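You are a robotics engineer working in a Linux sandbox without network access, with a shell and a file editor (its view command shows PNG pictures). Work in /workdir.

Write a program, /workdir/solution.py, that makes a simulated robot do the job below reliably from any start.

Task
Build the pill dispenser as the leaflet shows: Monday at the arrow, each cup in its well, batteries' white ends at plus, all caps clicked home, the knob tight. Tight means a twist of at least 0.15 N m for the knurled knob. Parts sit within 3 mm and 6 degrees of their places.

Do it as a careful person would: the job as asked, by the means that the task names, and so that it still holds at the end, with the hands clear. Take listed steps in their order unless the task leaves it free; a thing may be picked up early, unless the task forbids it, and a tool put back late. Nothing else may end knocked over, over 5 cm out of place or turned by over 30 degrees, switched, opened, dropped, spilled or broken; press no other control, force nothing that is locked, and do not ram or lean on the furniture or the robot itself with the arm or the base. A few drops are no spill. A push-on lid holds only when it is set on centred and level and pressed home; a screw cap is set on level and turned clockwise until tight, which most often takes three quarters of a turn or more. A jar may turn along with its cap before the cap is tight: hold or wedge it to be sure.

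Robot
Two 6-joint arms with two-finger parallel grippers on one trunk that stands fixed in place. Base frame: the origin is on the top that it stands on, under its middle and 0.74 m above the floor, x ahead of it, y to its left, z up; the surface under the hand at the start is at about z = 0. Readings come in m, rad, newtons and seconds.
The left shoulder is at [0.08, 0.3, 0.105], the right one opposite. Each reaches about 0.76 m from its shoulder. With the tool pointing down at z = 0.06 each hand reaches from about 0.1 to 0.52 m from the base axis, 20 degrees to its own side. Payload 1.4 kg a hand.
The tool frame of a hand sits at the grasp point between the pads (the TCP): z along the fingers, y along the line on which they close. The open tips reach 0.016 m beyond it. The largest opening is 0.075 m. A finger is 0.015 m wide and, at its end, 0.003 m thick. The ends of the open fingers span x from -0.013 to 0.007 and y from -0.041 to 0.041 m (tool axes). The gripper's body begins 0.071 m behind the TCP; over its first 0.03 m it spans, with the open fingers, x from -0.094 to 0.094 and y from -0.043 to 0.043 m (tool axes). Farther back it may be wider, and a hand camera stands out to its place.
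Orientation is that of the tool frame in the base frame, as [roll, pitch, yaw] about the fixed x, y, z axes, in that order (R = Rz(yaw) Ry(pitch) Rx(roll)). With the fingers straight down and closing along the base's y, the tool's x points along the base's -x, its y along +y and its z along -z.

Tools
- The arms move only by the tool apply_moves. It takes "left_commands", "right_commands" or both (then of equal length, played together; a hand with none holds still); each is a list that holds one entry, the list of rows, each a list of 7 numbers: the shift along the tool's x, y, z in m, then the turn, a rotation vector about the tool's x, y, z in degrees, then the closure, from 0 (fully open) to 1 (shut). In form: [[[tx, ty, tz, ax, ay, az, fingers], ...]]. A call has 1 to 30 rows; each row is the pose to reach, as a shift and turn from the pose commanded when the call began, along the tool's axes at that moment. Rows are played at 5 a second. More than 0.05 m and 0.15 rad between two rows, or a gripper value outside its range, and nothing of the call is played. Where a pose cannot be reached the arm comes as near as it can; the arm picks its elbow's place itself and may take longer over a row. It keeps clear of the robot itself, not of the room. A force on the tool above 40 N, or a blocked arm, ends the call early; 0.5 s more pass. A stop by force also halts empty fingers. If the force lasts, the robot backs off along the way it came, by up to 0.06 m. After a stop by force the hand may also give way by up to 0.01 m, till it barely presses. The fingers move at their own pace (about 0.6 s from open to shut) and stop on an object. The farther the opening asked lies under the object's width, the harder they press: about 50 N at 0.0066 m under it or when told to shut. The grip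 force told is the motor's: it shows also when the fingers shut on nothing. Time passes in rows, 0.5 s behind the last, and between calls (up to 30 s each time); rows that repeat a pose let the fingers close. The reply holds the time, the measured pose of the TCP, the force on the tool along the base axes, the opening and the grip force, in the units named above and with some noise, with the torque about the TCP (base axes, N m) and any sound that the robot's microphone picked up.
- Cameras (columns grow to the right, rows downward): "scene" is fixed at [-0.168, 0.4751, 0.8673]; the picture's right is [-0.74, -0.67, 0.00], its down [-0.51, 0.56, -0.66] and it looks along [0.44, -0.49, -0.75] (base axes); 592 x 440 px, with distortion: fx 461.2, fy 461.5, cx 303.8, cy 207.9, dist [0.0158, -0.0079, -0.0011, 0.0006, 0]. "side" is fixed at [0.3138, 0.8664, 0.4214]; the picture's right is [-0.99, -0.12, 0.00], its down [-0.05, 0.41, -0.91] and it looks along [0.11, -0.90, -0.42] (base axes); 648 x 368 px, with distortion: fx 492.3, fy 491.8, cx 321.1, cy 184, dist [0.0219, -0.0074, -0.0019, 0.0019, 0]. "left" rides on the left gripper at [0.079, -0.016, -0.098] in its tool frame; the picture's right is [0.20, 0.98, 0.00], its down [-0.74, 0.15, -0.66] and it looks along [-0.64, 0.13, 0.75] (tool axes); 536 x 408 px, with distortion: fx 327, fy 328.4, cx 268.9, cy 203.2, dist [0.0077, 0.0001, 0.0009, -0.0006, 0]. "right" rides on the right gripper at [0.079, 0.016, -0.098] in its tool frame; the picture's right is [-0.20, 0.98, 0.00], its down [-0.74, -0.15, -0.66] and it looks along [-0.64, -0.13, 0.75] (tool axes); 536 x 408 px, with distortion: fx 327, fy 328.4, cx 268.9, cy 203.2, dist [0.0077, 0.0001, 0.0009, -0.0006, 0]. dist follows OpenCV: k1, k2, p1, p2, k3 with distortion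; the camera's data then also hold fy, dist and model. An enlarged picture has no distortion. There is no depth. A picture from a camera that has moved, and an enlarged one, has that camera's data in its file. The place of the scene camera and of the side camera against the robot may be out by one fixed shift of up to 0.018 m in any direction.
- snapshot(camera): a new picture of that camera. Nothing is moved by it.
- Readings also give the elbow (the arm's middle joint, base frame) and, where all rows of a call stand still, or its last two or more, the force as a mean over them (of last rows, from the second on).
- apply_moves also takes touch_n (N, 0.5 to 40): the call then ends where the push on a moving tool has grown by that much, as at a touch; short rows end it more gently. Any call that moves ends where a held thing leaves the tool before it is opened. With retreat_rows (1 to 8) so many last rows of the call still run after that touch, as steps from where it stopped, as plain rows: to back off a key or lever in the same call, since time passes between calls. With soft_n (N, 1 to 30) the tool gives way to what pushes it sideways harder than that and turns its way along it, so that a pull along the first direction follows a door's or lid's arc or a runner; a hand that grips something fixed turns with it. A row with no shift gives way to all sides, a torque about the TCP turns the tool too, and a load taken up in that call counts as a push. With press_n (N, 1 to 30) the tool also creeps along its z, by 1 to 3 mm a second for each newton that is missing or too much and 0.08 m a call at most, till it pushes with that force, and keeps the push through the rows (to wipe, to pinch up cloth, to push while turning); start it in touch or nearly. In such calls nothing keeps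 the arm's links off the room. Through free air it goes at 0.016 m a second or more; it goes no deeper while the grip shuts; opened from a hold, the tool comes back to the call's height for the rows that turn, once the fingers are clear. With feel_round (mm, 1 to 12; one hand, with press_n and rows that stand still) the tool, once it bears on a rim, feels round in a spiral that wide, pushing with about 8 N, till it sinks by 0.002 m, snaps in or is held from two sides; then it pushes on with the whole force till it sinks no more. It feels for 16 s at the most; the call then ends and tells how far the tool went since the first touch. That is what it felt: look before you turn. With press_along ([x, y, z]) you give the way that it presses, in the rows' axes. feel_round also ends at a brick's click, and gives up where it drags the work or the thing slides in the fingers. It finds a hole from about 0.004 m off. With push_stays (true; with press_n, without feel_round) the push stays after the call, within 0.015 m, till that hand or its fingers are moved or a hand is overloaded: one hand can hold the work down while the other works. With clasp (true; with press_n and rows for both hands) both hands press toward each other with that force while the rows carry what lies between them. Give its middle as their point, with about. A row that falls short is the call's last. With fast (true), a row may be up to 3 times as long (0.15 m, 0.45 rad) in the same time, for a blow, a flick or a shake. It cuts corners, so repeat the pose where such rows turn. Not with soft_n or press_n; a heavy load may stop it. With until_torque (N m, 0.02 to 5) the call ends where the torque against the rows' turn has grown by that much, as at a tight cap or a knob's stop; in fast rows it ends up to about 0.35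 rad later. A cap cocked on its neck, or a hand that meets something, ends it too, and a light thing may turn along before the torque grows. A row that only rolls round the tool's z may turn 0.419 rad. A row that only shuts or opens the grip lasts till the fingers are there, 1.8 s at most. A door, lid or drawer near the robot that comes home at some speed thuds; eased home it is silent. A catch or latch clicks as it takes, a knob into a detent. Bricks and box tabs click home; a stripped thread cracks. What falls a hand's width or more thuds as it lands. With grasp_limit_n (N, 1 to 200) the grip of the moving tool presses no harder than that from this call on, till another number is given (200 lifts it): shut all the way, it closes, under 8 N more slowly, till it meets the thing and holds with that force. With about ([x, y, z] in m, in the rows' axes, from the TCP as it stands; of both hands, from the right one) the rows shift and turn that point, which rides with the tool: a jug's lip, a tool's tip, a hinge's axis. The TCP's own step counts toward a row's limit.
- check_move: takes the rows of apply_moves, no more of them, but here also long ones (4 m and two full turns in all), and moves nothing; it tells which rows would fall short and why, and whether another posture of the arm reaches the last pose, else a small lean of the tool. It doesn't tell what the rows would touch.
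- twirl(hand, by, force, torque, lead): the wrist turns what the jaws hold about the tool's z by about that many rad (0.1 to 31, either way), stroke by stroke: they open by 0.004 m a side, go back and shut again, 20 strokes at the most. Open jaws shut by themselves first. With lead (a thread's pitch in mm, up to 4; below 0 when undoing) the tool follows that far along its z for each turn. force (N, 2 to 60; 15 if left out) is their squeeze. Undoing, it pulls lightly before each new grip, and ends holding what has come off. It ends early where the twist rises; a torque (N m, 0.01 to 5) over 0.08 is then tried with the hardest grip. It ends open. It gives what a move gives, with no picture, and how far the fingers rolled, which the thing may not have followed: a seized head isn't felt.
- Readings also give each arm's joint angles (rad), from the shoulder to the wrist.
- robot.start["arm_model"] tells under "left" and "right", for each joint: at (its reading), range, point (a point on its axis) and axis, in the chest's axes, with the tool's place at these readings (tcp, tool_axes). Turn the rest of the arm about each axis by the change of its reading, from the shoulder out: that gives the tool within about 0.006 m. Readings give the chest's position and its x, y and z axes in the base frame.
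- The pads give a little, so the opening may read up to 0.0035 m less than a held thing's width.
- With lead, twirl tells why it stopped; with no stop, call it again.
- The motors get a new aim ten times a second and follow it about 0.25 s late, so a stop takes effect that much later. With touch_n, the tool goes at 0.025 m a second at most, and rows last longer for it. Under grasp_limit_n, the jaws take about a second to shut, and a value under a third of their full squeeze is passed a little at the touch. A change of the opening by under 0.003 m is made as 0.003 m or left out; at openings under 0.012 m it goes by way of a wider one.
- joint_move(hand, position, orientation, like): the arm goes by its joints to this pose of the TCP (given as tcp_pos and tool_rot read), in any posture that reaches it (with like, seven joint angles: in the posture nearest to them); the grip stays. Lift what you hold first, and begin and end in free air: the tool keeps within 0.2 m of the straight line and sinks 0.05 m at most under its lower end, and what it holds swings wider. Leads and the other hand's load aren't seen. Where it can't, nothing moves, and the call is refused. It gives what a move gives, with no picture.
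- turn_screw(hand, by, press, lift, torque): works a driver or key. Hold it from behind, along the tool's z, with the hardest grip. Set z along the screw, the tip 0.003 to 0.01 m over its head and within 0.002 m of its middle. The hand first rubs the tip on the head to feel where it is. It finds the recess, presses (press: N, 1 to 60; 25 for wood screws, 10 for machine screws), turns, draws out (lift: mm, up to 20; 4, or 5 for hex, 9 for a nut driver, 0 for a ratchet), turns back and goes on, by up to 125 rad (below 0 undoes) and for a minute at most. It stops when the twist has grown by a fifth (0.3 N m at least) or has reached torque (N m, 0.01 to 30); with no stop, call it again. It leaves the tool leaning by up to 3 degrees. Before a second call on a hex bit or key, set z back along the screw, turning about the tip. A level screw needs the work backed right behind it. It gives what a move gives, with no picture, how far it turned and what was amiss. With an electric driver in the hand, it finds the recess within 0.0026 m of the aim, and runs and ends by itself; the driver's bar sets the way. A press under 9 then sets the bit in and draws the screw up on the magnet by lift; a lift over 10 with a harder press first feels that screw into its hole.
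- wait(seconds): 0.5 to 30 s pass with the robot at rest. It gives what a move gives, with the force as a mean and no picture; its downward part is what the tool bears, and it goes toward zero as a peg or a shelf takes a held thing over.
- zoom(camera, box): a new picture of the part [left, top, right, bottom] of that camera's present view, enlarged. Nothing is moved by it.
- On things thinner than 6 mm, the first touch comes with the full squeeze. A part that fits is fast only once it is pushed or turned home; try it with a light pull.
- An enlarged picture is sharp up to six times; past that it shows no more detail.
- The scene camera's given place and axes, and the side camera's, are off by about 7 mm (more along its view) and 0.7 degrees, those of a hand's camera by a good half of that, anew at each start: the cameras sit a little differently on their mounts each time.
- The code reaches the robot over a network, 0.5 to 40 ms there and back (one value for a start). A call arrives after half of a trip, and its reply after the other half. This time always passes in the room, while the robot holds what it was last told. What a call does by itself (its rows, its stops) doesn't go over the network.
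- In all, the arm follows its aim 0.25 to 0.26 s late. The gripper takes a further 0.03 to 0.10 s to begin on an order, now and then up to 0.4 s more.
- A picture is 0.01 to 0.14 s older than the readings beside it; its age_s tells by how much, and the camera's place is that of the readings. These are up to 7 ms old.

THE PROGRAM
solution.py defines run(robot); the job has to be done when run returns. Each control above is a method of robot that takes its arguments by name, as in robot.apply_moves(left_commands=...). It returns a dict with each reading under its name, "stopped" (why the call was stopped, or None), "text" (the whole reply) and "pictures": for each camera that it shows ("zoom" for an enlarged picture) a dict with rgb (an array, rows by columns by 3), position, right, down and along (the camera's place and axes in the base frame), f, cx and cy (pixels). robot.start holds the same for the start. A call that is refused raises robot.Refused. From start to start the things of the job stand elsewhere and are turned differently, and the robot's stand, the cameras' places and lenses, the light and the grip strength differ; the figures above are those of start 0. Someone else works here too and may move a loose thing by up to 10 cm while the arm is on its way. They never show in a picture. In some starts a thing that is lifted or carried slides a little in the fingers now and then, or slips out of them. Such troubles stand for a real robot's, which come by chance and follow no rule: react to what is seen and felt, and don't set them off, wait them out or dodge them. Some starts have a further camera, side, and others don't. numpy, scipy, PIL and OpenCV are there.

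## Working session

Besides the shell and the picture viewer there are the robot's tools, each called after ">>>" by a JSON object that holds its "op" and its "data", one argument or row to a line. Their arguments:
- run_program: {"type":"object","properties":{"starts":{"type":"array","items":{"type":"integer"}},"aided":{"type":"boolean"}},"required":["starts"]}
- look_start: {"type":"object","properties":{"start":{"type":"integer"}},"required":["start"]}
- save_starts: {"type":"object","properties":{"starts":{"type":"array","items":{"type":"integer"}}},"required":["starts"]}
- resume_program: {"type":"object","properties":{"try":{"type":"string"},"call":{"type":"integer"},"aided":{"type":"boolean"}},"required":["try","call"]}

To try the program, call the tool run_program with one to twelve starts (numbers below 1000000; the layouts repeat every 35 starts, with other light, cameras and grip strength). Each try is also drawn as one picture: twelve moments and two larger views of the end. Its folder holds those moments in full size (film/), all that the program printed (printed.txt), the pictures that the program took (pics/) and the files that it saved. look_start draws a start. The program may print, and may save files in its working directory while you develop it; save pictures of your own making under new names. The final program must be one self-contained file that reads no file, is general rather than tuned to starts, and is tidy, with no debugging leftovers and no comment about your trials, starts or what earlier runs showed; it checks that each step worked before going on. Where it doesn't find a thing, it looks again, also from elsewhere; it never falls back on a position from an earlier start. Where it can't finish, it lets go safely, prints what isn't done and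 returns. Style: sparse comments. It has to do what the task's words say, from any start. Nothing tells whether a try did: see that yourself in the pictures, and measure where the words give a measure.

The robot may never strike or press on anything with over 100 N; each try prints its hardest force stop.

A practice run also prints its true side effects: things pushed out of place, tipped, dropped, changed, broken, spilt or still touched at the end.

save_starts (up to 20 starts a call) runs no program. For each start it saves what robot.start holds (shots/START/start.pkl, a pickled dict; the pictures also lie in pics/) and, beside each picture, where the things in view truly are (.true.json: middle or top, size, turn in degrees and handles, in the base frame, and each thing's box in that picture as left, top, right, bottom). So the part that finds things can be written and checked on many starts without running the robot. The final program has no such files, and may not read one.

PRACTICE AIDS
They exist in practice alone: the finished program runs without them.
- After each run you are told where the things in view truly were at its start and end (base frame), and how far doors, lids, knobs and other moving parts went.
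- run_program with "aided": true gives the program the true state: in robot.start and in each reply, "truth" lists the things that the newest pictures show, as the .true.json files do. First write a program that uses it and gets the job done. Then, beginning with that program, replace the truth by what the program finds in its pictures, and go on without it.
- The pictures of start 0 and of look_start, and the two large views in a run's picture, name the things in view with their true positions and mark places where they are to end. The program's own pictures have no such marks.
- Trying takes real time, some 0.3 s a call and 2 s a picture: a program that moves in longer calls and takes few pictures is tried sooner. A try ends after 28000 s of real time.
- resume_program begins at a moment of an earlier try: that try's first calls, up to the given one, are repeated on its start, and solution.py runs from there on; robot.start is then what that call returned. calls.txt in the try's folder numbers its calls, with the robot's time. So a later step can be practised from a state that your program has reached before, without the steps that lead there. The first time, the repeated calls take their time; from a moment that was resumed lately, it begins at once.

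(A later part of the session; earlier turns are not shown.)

```bash
cd /workdir; cat src/50_arm.py src/40_vision.py
```

```text
# ---------------------------------------------------------------- the arms

FLIP = np.diag([-1.0, 1.0, -1.0])
WRIST = np.array([0.044, 0.0, 0.1663])
LOW = np.array([-2.583, -1.535, 0.58, -1.535, 0.6, -2.059])
HIGH = np.array([3.019, 2.059, 3.0, 1.535, 2.55, 2.059])
UPPER, FORE, FORE_UP, LINK = 0.264, np.hypot(0.245, 0.06), np.arctan2(0.06, 0.245), 0.074
OPEN = 0.075
STIFFNESS = np.array([80, 80, 80, 10, 10, 10])  # of the joints, in N m per rad
FRICTION = np.array([3.5, 7, 7, 5.5, 5, 4.5]) * 0.001  # by how much they usually trail their aim

# Joint offsets, the sag of two wrist joints, a shift of the whole arm and a last tweak of the camera's mount
USUAL = np.r_[np.zeros(6), -5.2 * DEG, -10 * DEG, np.zeros(9)]
SPREAD = np.r_[np.array([0.8, 0.6, 0.6, 3.5, 3, 2, 1.2, 2.5]) * DEG, [25 * MM] * 3, [0.4 * MM] * 3, [0.35 * DEG] * 3]

# Balls (x, y, z, radius) round one finger, y from its pad, and round the rest of the hand
FINGER = np.array([(1, 2, 12, 5), (-4, 2, 8, 5), (2, 2.5, 4, 6), (-10, 2.5, -2, 7), (1, 3, -8, 8), (-21, 4, -15, 9),
                   (0, 6, -26, 11), (-35, 7, -28, 13), (-58, 9, -42, 16), (-85, 9, -51, 16), (-28, 9, -48, 16),
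                   (0, 9, -48, 16)]) * MM
PALM = np.array([(x, y, -72, 26) for x in (-80, -44, -6) for y in (-26, 26)]
                + [(-44, 0, -105, 42), (-44, 0, -145, 46), (84, -14, -108, 31), (35, -7, -112, 24)]) * MM
BULK = np.r_[7:12, 19:24 + len(PALM)]  # those of a hand's balls that have no business near the table
# Balls round the arm: how far along its skeleton, and radius in mm
LIMBS = np.array([(0.4, 42), (0.7, 42), (1, 56), (2, 50), (2.25, 42), (2.5, 40), (2.75, 42), (3, 52), (4, 56), (5, 46)])
FINGER_HULL = np.array([(x, y, z) for xs, ys, z in (((-7, 5), (-0.5, 4), 17), ((-31, 9), (-0.5, 10), -20),
                                                    ((-100, 14), (-0.5, 24), -55)) for x in xs for y in ys]) * MM


def tool(p, yaw=0.0, tilt=0.0):
    """The tool at p, pointing down but for a tilt toward the heading `yaw`."""
    return frame(rz(yaw) @ ry(-np.asarray(tilt, float)) @ FLIP, p)


def skeleton(side, q):
    """The places of the shoulder, the elbow, the forearm's two ends, the wrist and its motor, and the tool's pose."""
    q = np.moveaxis(q, -1, 0)
    slope, pitch = q[1] + q[2] - np.pi / 2, q[1] + q[2] + q[3] - np.pi
    leans = vector(0, q[1], slope, slope + np.pi / 2, pitch + np.pi, pitch + np.pi / 2)
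    lengths = [0, UPPER, 0.06, 0.245, LINK, 0.072]
    r, z = 0.02 + np.cumsum(lengths * np.sin(leans), -1), 0.105 + np.cumsum(lengths * np.cos(leans), -1)
    heading = -side * q[0]
    joints = vector(0.06 + r * np.cos(heading)[..., None], 0.3 * side + r * np.sin(heading)[..., None], z)
    R = rz(heading) @ ry(pitch) @ rx(side * (q[4] - np.pi / 2)) @ rz(side * q[5]) @ FLIP
    return joints, frame(R, joints[..., 4, :] + R @ WRIST)


def solve(side, T):
    """The joint angles for a pose of the tool; nan where it is too far."""
    x, y, z = np.moveaxis(apply(T, -WRIST) - [0.06, 0.3 * side, 0.105], -1, 0)
    heading = np.arctan2(y, x)
    M = rz(-heading) @ T[..., :3, :3] @ FLIP
    pitch, lean = np.arctan2(M[..., 0, 2], M[..., 2, 2]), -np.arcsin(np.clip(M[..., 1, 2], -1, 1))
    r, z = np.hypot(x, y) - 0.02 + LINK * np.sin(pitch), z + LINK * np.cos(pitch)
    with np.errstate(invalid='ignore'):
        bend = np.arccos((r * r + z * z - UPPER ** 2 - FORE ** 2) / (2 * UPPER * FORE))
    shoulder = np.arctan2(r, z) - np.arctan2(FORE * np.sin(bend), UPPER + FORE * np.cos(bend))
    return vector(-side * heading, shoulder, bend + FORE_UP, pitch + np.pi - shoulder - bend - FORE_UP,
                  np.pi / 2 + side * lean, side * np.arctan2(M[..., 1, 0], M[..., 1, 1]))


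class Arm:
    """One arm with its camera. Joint angles are always as read; poses are true ones, as far as `bias` knows them."""

    def __init__(self, robot, hand):
        self.robot, self.hand, self.side = robot, hand, 1 if hand == 'left' else -1
        self.foot = np.array([0.06, 0.3 * self.side, 0.0])
        self.bias, self.closure = USUAL.copy(), 0.0
        self.load = self.grip = self.choice = self.other = None
        self.finger_views, self.clicks, self.stopped, self.cut_short = [], 0, False, False
        self.shunned = []  # (pose of the tool, cost) where it was refused or had no luck
        self.lag = np.array([[3, 9, 7, 5, 3, 4], [2, 7, 7, 6, 2, 2]]) * 0.001
        self.begin(robot.start)
        self.lens = robot.start['pictures'].get(hand) or robot.snapshot(camera=hand)['pictures'][hand]
        self.nominal_mount = self.finger_mount = inv(self.reading) @ camera_of(self.lens)
        self.bias[8:11] -= self.drift(self.bias)

    def take(self, reply):
        R = Rotation.from_euler('xyz', reply[self.hand + '_tool_rot']).as_matrix()
        self.reading = frame(R, reply[self.hand + '_tcp_pos'])
        self.q, self.gap = solve(self.side, self.reading), reply[self.hand + '_finger_gap']

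    def begin(self, reply):
        """At the start and after a stop, the pose that the robot commands is about the one that it reads."""
        self.take(reply)
        self.command, self.unsure = self.reading, 0.7

    def catch_up(self, before):
        """Corrects the pose thought to be commanded by where a free move from `before` has ended."""
        way = np.clip((self.aim - before) / 0.03, -1, 1)
        lead = np.clip((self.aim - self.q) / FRICTION, 2 * np.maximum(way, 0) - 1, 2 * np.minimum(way, 0) + 1) * FRICTION
        self.command = skeleton(self.side, self.aim + self.unsure * (self.q + lead - self.aim))[1]
        self.unsure = max(0.65 * self.unsure, 0.1)

    def bend(self, q, bias):
        """By how much the true joint angles differ from those read."""
        joints, T = skeleton(self.side, q)
        heading, pitch = -self.side * q[..., 0], q[..., 1:4].sum(-1) - np.pi
        weight = apply(T, np.array([-0.03, 0, -0.11]))
        axes = rz(heading)[..., 1], self.side * (rz(heading) @ ry(pitch))[..., 0]
        levers = weight + 0.44 * joints[..., 4, :] - 1.44 * joints[..., 3, :], weight - joints[..., 4, :]
        sag = [np.cross(axis, lever)[..., 2] for axis, lever in zip(axes, levers)]
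        return bias[:6] + vector(0, 0, 0, bias[6] * sag[0], bias[7] * sag[1], 0)

    def pose_at(self, q, bias=None):
        bias = self.bias if bias is None else bias
        return shift(*bias[8:11]) @ skeleton(self.side, q + self.bend(q, bias))[1]

    def drift(self, bias):
        """The error of the TCP's reading straight ahead of the arm, where it is known to be small."""
        ahead = tool(self.foot + [0.336, 0, 0.12])
        return (self.pose_at(solve(self.side, ahead), bias) - ahead)[:3, 3]

    def joints_for(self, T):
        q = solve(self.side, shift(*-self.bias[8:11]) @ T)
        return q - self.bend(q - self.bias[:6], self.bias)

    def room(self, q):
        """How far the joints are from their ends."""
        both = np.stack([q, q + self.bias[:6]])
        return np.nan_to_num(np.minimum(both - LOW, HIGH - both).min((0, -1)), nan=-1)

    def reluctance(self, T):
        """The cost of coming back to about where it went wrong before."""
        return sum(np.where((norm((T - bad)[..., :3, 3]) < 0.015) & (norm(norm((T - bad)[..., :3, :3])) < 0.3), cost, 0)
                   for bad, cost in self.shunned)

    def heading(self, p):
        return np.arctan2(p[..., 1] - self.foot[1], p[..., 0] - self.foot[0])

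    @property
    def pose(self):
        return self.pose_at(self.q)

    def mount(self, bias=None):
        return nudged(np.eye(4), (self.bias if bias is None else bias)[11:]) @ self.finger_mount

    def find_fingers(self, picture):
        """Learns where the camera sits on the hand from the open fingers in its pictures."""
        self.finger_views.append(View(picture, self.nominal_mount))
        fingers, doubt = finger_model(self.gap), leeway(np.eye(4), self.nominal_mount, [3] * 3, [0.3] * 3)
        fit = Fit(self.finger_views, fingers, np.eye(4), doubt, reach=24)
        fit = Fit(self.finger_views, fingers, np.eye(4), doubt, reach=8, start=fit.T)
        self.finger_mount = inv(fit.T) @ self.nominal_mount

    def balls(self, q, gap, load=None):
        """Centres and radii of balls round the fingers, the rest of the hand, the load and the arm."""
        joints, T = skeleton(self.side, q + self.bend(q, self.bias))
        finger = FINGER + [0, gap / 2, 0, 0]
        hand = np.concatenate([finger, finger * [1, -1, 1, 1], PALM * [1, self.side, 1, 1]] + ([] if load is None else [load]))
        limbs = np.maximum(1 - abs(LIMBS[:, :1] - np.arange(6)), 0) @ joints
        return np.concatenate([apply(T, hand[:, :3]), limbs], -2) + self.bias[8:11], np.r_[hand[:, 3], LIMBS[:, 1] * MM]

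    def commands(self, path, closure):
        steps = between(np.eye(4), inv(self.command) @ skeleton(self.side, path)[1])
        for before, turn in zip(steps[:, 3:], steps[1:, 3:]):
            if norm(turn - before) > np.pi:  # past half a turn: go on the same way round
                turn -= 2 * np.pi * unit(turn)
        return {self.hand + '_commands': [np.c_[steps[:, :3], steps[:, 3:] / DEG, np.full(len(steps), closure)].tolist()]}

    def refusals(self, path, gap=None):
        """The numbers of the rows, of 30 at most, that the robot would not reach."""
        reply = self.robot.check_move(**self.commands(path, self.closure if gap is None else 1 - gap / OPEN))
        listed = re.search(r'fall short: row ([\d, ]+)', reply['text'])
        return [int(row) - 1 for row in re.findall(r'\d+', listed[1])] if listed else []

    def play(self, path, gap=None, **options):
        """Runs through rows of joint angles, up to the last that is in reach."""
        if gap is not None:
            self.closure = float(np.clip(1 - gap / OPEN, 0, 1))
        for batch in np.split(np.asarray(path), range(30, len(path), 30)):
            refused = self.refusals(batch) if abs(batch - self.aim).max() > 1e-6 else []
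            count = max(set(range(-1, len(batch))) - set(refused)) + 1
            whole, batch = count == len(batch), batch[:count] if count else self.aim[None]
            reply = self.robot.apply_moves(**self.commands(batch, self.closure), **options)
            self.take(reply)
            self.clicks += any(sound in reply['text'].partition('heard')[2] for sound in ('snap', 'click'))
            self.stopped, self.cut_short = bool(reply['stopped']), bool(reply['stopped']) or not whole
            self.command = skeleton(self.side, batch[-1])[1]
            if self.stopped:
                self.begin(reply)
                self.other.begin(reply)
            if self.load and not self.load.home and self.gap < self.load.width - 6 * MM:
                part, self.load = self.load, None
                part.place = levelled(self.pose @ self.grip)
                raise Lost(part)
            if self.cut_short:
                break

    @property
    def aim(self):
        return solve(self.side, self.command)

    def rows_to(self, goal, start=None, step=0.042):
        """Rows along a straight line in joint space, none longer than a row may be."""
        start = self.aim if start is None else start
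        fine = skeleton(self.side, np.linspace(start, goal, 25))[1]
        moves = between(fine[:-1], fine[1:])
        count = int(24 * max(norm(moves[:, :3]).max() / step, norm(moves[:, 3:]).max() / 0.135)) + 1
        return np.linspace(start, goal, count + 1)[1:]

    def follow(self, poses, free=False, force=0.0, **options):
        """Runs through true poses, each joint's aim led by as much as its friction makes it trail."""
        path = self.joints_for(np.asarray(poses))
        if not (path[:, 2] > FORE_UP + 0.1).all():
            raise NoWay('out of reach')
        way = np.clip(np.diff(path, axis=0, prepend=[self.q]) / 0.001, -1, 1)
        which = (way > 0).astype(int), np.arange(6)
        aims = path + way * self.lag[which] + self.give(path, force)
        self.play(np.concatenate([self.rows_to(aim, before) for aim, before in zip(aims, [self.aim, *aims])]), **options)
        if free and not self.cut_short:
            last = which[0][-1], which[1]
            self.lag[last] = np.clip(self.lag[last] + 0.5 * way[-1] * (path[-1] - self.q), -0.006, 0.024)

    def glide(self, T, step=0.015, **options):
        """Moves the tool straight to T; returns by how much the pads are short of it."""
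        move = between(self.pose, T)
        count = int(max(norm(move[:3]) / step, norm(move[3:]) / 0.1)) + 1
        self.follow(nudged(self.pose, np.arange(1, count + 1)[:, None] / count * move), **options)
        return apply(T, PINCH) - apply(self.pose, PINCH)

    def give(self, q, force):
        """How far the soft joints must be aimed past q for the pads to push straight down with that force."""
        height = lambda q: apply(skeleton(self.side, q)[1], PINCH)[..., 2]
        return -force * (height(q[..., None, :] + 1e-4 * np.eye(6)) - height(q)[..., None]) / 1e-4 / STIFFNESS

    def push(self, force):
        """Presses straight down from where the tool is, and eases off again."""
        start, give = self.q, self.give(self.q, force)
        give += np.clip(give / 0.01, -1, 1) * self.lag.mean(0)
        self.play(start + give * np.minimum(np.linspace(0.2, 1.3, 7), 1)[:, None])
        self.play(np.linspace(self.aim, self.q, 4)[1:])

    def set_gap(self, gap, **options):
        self.play([self.aim], gap, **options)

    def view(self, points=None):
        """A picture from the hand's camera, enlarged to just hold these points."""
        size = np.array(self.lens['rgb'].shape[1::-1])
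        low, high = np.zeros(2), size
        if points is not None:
            pixels = np.clip(Camera(self.lens, self.pose @ self.mount()).pixel(points), 0, size)
            span = size * np.clip((np.ptp(pixels, axis=0) / size).max(), 0.25, 1)
            low = np.clip((pixels.min(0) + pixels.max(0) - span) / 2, 0, size - span)
            high = low + span
        corners = np.r_[low, high].round().astype(int).tolist()
        return self.view_of(self.robot.zoom(camera=self.hand, box=corners)['pictures']['zoom'])

    def view_of(self, picture):
        self.reading = camera_of(picture) @ inv(self.nominal_mount)
        self.q = solve(self.side, self.reading)
        view = View(picture, self.pose @ self.mount())
        view.arm, view.q, view.hand = self, self.q, self.pose
        for s, part in itertools.product((-1, 1), (np.s_[:8], np.s_[4:])):
            view.hide(apply(self.pose, (FINGER_HULL[part] + [0, self.gap / 2, 0]) * [1, s, 1]), 1.2 * MM)
        view.hide(apply(self.pose, np.array(list(itertools.product((-95, 8), (-70, 70), (-54, -75)))) * MM), 1.2 * MM)
        return view


# ---------------------------------------------------------------- fitting models to pictures

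TONES = np.array([[0.2, 0.2, 0.2], [0.71, -0.71, 0.0], [0.41, 0.41, -0.82]])


def tones(rgb):
    """Log colour, with brightness played down so that shadows matter little."""
    return (np.log(np.asarray(rgb, np.float32) + 22) @ TONES.T).astype(np.float32)


class Camera:
    """A pinhole camera at the pose T."""

    def __init__(self, picture, T):
        self.f, self.centre, self.T = picture['f'], np.array([picture['cx'], picture['cy']]), T
        self.size = np.array(picture['rgb'].shape[1::-1])

    @property
    def eye(self):
        return self.T[:3, 3]

    def depth(self, points):
        return (points - self.eye) @ self.T[:3, 2]

    def pixel(self, points):
        c = (points - self.eye) @ self.T[:3, :3]
        return self.f * c[..., :2] / np.maximum(c[..., 2:], 1e-3) + self.centre

    def rays(self, pixels):
        xy = (pixels - self.centre) / self.f
        return np.concatenate([xy, np.ones_like(xy[..., :1])], -1) @ self.T[:3, :3].T

    def ground(self, pixels, z=0.0):
        rays = self.rays(pixels)
        return self.eye + rays * ((z - self.eye[2]) / np.minimum(rays[..., 2], -1e-3))[..., None]


def camera_of(picture):
    return frame(np.c_[picture['right'], picture['down'], picture['along']], picture['position'])


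class View(Camera):
    """An undistorted picture; `hidden` marks what the robot itself covers in it."""

    def __init__(self, picture, T=None):
        super().__init__(picture, camera_of(picture) if T is None else T)
        self.picture, self.rgb = picture, picture['rgb']
        self.tones = cv2.GaussianBlur(tones(self.rgb), (0, 0), 0.7)
        self.hidden = np.zeros(self.rgb.shape[:2], np.uint8)

    def hide(self, points, margin):
        hull = cv2.convexHull(np.clip(self.pixel(points), -9000, 9000).round().astype(np.int32))
        cv2.fillConvexPoly(self.hidden, hull, 1)
        cv2.polylines(self.hidden, [np.r_[hull, hull[:1]]], True, 1,
                      int(2 * margin * self.f / max(self.depth(points).max(), 0.1)) + 1)

    def shows(self, pixels, border=3):
        inside = ((pixels >= border) & (pixels <= self.size - 1 - border)).all(-1)
        at = np.clip(pixels, 0, self.size - 1).astype(int)
        return inside & (self.hidden[at[..., 1], at[..., 0]] == 0)

    def sample(self, image, pixels):
        pixels = np.asarray(pixels, np.float32)
        return cv2.remap(image, pixels[..., 0], pixels[..., 1], cv2.INTER_LINEAR, borderMode=cv2.BORDER_REPLICATE)


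def cast(scene, eye, rays):
    """Depth, number of the solid and shaded colour that each ray meets first."""
    depth, which = np.full(len(rays), np.inf), np.full(len(rays), -1)
    colour = np.tile(np.array(WOOD, float), (len(rays), 1))
    heading = unit(rays)
    for k, solid in enumerate(scene):
        T = solid.T
        middle = T[:3, 3] + T[:3, 2] * solid.z.mean() - eye
        bound = solid.reach ** 2 + np.ptp(solid.z) ** 2 / 4
        near = np.flatnonzero(middle @ middle - (heading @ middle) ** 2 < bound)
        if len(near) and solid.colour is not None:
            t, end = solid.hit((eye - T[:3, 3]) @ T[:3, :3], rays[near] @ T[:3, :3])
            first = t < depth[near]
            near, upright = near[first], abs(T[2, 2]) > 0.7
            depth[near], which[near] = t[first], k
            colour[near] = solid.colour * np.where(end[first] == upright, 1.0, 0.62)[:, None]
    return depth, which, colour


class Edges:
    """The visible edge points of a model at a pose, each with the colour step expected across it."""

    def __init__(self, view, solids, T, around=(), spacing=6.0, border=3):
        scene = placed(solids, T)
        pieces, owner = [np.zeros((3, 0, 3))], []
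        for k, solid in enumerate(scene):
            S = solid.T
            distance = view.depth(S[:3, 3] + S[:3, 2] * solid.z.mean())
            if solid.edges and distance > 0.03:
                rims = solid.rims(apply(inv(S), view.eye), spacing * distance / view.f) @ S[:3, :3].T
                rims[:2] += S[:3, 3]
                pieces.append(rims)
                owner += [k] * rims.shape[1]
        sharp, points, along = np.concatenate(pieces, 1)
        pixels = view.pixel(points)
        index = np.flatnonzero(view.shows(pixels, border) & (view.depth(points) > 0.03))
        sharp, owner, pixels = sharp[index], np.array(owner, int)[index], pixels[index]
        normals = unit(view.pixel(points[index] + along[index] * 1e-4) - pixels)[:, ::-1] * [1, -1]
        distance = view.depth(sharp)
        aside = normals * (0.2 * MM * view.f / distance)[:, None]
        rays = view.rays(np.r_[view.pixel(sharp) + aside, view.pixel(sharp) - aside])
        depth, which, colour = (np.stack(np.split(a, 2)) for a in cast(scene + list(around), view.eye, rays))
        either = np.array(['e' in solid.edges for solid in solids])[owner]
        step = np.where(either[:, None], [0.25, 0, 0], tones(colour[0]) - tones(colour[1]))
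        curve = np.sqrt(0.5 * MM * np.array([solid.radius for solid in solids]))[owner]
        free = depth > distance - 1.5 * MM - curve * (which == owner)
        keep = (which == owner).any(0) & free.all(0) & (norm(step) > 0.12)
        self.local, self.pixels, self.normals = apply(inv(T), points[index[keep]]), pixels[keep], normals[keep]
        self.contrast, self.tint, self.either = norm(step[keep]), unit(step[keep]), either[keep]
        self.view = view

    def __len__(self):
        return len(self.local)

    def measure(self, reach):
        """Offsets (px) and strengths (0 to 1) of the likeliest edges along each normal."""
        view, steps = self.view, np.arange(-reach - 2, reach + 3)
        line = self.pixels[:, None] + steps[None, :, None] * self.normals[:, None]
        along = self.normals[:, None, ::-1] * [1.5, -1.5]
        profile = sum(view.sample(view.tones, line + k * along) for k in (-1.5, -0.5, 0.5, 1.5)) / 4
        change = profile[:, 2:] - profile[:, :-2]
        size = norm(change)
        agree = np.clip((change * self.tint[:, None]).sum(2) / (size + 1e-6), self.either[:, None], 1)[:, 1:-1]
        before, here, after = size[:, :-2], size[:, 1:-1], size[:, 2:]
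        peak = (here > before) & (here >= after) & view.shows(line[:, 2:-2], 1)
        light = 1 - 22 * np.exp(-profile[:, 2:-2, 0] / 0.6)
        clear = (here / (0.13 * self.contrast[:, None] * light ** 2 + 0.04)) ** 4
        strength = clear / (1 + clear) * (0.15 + 0.85 * agree ** 1.5) * peak
        offset = steps[2:-2] + np.clip(0.5 * (before - after) / np.minimum(before - 2 * here + after, -1e-6), -1, 1)
        best = np.argsort(-strength, 1)[:, :4]
        self.offsets, self.strengths = np.take_along_axis(offset, best, 1), np.take_along_axis(strength, best, 1)

    def misses(self, T, blur):
        """At pose T: how far the picture's edges lie off (px), how much each counts, and the slopes by a step of T."""
        view, points = self.view, apply(T, self.local)
        moved = ((view.pixel(points) - self.pixels) * self.normals).sum(1)
        off = self.offsets - moved[:, None]
        weight = self.strengths * np.exp(-0.5 * (off / blur) ** 2)
        total = weight.sum(1)
        c = (points - view.eye) @ view.T[:3, :3]
        slope = np.c_[self.normals, -(self.normals * c[:, :2]).sum(1) / c[:, 2]] * view.f / c[:, 2:] @ view.T[:3, :3].T
        return ((weight * off).sum(1) / (total + 1e-9), np.minimum(total, 1),
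                np.c_[slope, np.cross(points - T[:3, 3], slope)])


class Fit:
    """A model's pose as fitted to one or more views; `doubt` is the covariance of the guess."""

    def __init__(self, views, solids, guess, doubt, around=(), reach=8, start=None):
        prior = np.linalg.inv(doubt)
        T = guess if start is None else start
        self.T, self.score, self.count, self.doubt, self.edges = T, 0.0, 0, doubt, []
        for blurs in ((reach * 0.7, reach * 0.5, reach * 0.35, reach * 0.25), (2.0, 1.6, 1.2, 1.0, 0.9, 0.9)):
            edges = [e for e in (Edges(view, solids, T, around) for view in views) if len(e)]
            if sum(map(len, edges)) < 6:
                return
            for e in edges:
                e.measure(int(np.ceil(blurs[0] * 1.5)) + 1)
            for blur in blurs:
                for _ in range(2):
                    miss, weight, slope = map(np.concatenate, zip(*(e.misses(T, max(blur, 1.0)) for e in edges)))
                    scaled = slope.T * weight / (4 + blur ** 2)
                    info = scaled @ slope + prior
                    T = nudged(T, np.linalg.solve(info, scaled @ miss + prior @ between(T, guess)))
        self.T, self.doubt, self.edges = T, np.linalg.inv(info), edges
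        weight = np.concatenate([e.misses(T, 1.5)[1] for e in edges])
        self.score, self.count = weight.mean(), len(weight)


def slide(view, solids, poses, reach, around=(), keep=1):
    """Slides each pose across the picture by up to `reach` (m); returns the best as (score, pose)."""
    middle = poses[0][:3, 3] + poses[0][:3, 2] * solids[0].z[1]
    scale = view.f / max(view.depth(middle), 0.05)
    shrink = int(np.clip(max(scale * 1.2 * MM, scale * reach / 36), 1, 8) + 0.5)
    n = int(np.ceil(scale * reach / shrink))
    height, width = view.size[::-1] // shrink
    small = cv2.resize(view.tones[:height * shrink, :width * shrink], (width, height), interpolation=cv2.INTER_AREA)
    small = cv2.GaussianBlur(small, (0, 0), 0.8)
    rise = np.concatenate([cv2.Sobel(small, -1, 1, 0, scale=0.25), cv2.Sobel(small, -1, 0, 1, scale=0.25)], 2)
    rise[view.hidden[:height * shrink:shrink, :width * shrink:shrink] > 0] = 0
    rise = np.pad(rise, ((n + 1, n + 1), (n + 1, n + 1), (0, 0)))
    busy = 1 / (np.sqrt((rise ** 2).sum(2)) + 1e-4)
    far = np.hypot(*np.mgrid[-n:n + 1, -n:n + 1]) / (n + 1)
    results = []
    for T in poses:
        edges = Edges(view, solids, T, around, spacing=max(4.0, 2.5 * shrink))
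        if len(edges) < 6:
            continue
        chosen = np.unique(np.linspace(0, len(edges) - 1, 160).astype(int))
        votes = np.zeros((2 * n + 1, 2 * n + 1), np.float32)
        filters = (edges.normals[:, :, None] * edges.tint[:, None]).reshape(-1, 6).astype(np.float32)
        for k in chosen:
            u, v = np.round((edges.pixels[k] + 0.5) / shrink + 0.5).astype(int)
            window = np.s_[v:v + 2 * n + 1, u:u + 2 * n + 1]
            along = rise[window] @ filters[k]
            along = np.maximum(along, -along * edges.either[k])
            votes += np.minimum(along / (0.3 * edges.contrast[k]), 1) * (along * busy[window]) ** 2
        votes *= (1 - 0.15 * far ** 2) / len(chosen)
        v, u = np.unravel_index(votes.argmax(), votes.shape)
        centre = apply(T, edges.local).mean(0)
        target = view.ground(view.pixel(centre) + (np.array([u, v]) - n) * shrink, centre[2])
        results.append((float(votes.max()), shift(*(target - centre)) @ T))
    return sorted(results, key=lambda r: -r[0])[:keep]


def likeness(view, points, colour):
    """How near the picture's colour at these points is to that colour, from 0 to 1."""
    off = (view.sample(view.tones, view.pixel(points)) - tones(colour)) * [0.5, 1, 1]
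    return np.exp(-(off ** 2).sum(-1) / 0.3 ** 2)


def colour_match(view, part, T):
    """How well the hue and the mottle of a part's patch are borne out, from 0 to 1."""
    colour, radius, middle = part.patch
    points = apply(T, middle + rz(np.arange(60) * 2.4)[:, :, 0] * np.linspace(0.1, 0.7, 60)[:, None] * radius)
    seen, wanted = view.sample(view.tones, view.pixel(points)[None])[0, :, 1:] @ [1, 1j], tones(colour)[1:] @ [1, 1j]
    if part.mottle is None:
        return np.exp(-(max(abs(seen - wanted).mean() - 0.17, 0) / 0.15) ** 2) if part.radius < 0.06 else 1.0
    strongest = seen[np.argsort(-abs(seen - 0.2 - 0.4j))[:24]].mean()
    uneven = max(abs(seen.std() / abs(strongest) - part.mottle) - 0.06, 0)
    return np.exp(-(np.angle(strongest / wanted) / (16 * DEG)) ** 2 - (uneven / 0.15) ** 2)


def patches(view, patch, level):
    """The places over that level where the picture shows a patch of that colour and size, the likeliest first."""
    colour, radius, middle = patch
    step = radius / 4
    grid = vector(*np.meshgrid(np.arange(-0.08, 0.72, step), np.arange(-0.96, 0.96, step)), level + middle[2])
    away = view.eye - grid
    seen = view.shows(view.pixel(grid)) & (view.depth(grid) > 0.05) & (away[..., 2] > 0.45 * norm(away))
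    like, ring = likeness(view, grid, colour) * seen, np.hypot(*np.mgrid[-7:8, -7:8])
    inner, outer = (cv2.filter2D(like, -1, mask / mask.sum()) for mask in (ring <= 3.7, abs(ring - 6.2) < 1))
    contrast = inner - outer
    peak = (contrast > 0.12) & (contrast == cv2.dilate(contrast, np.ones((9, 9))))
    return grid[peak][np.argsort(-contrast[peak])[:12]]
```

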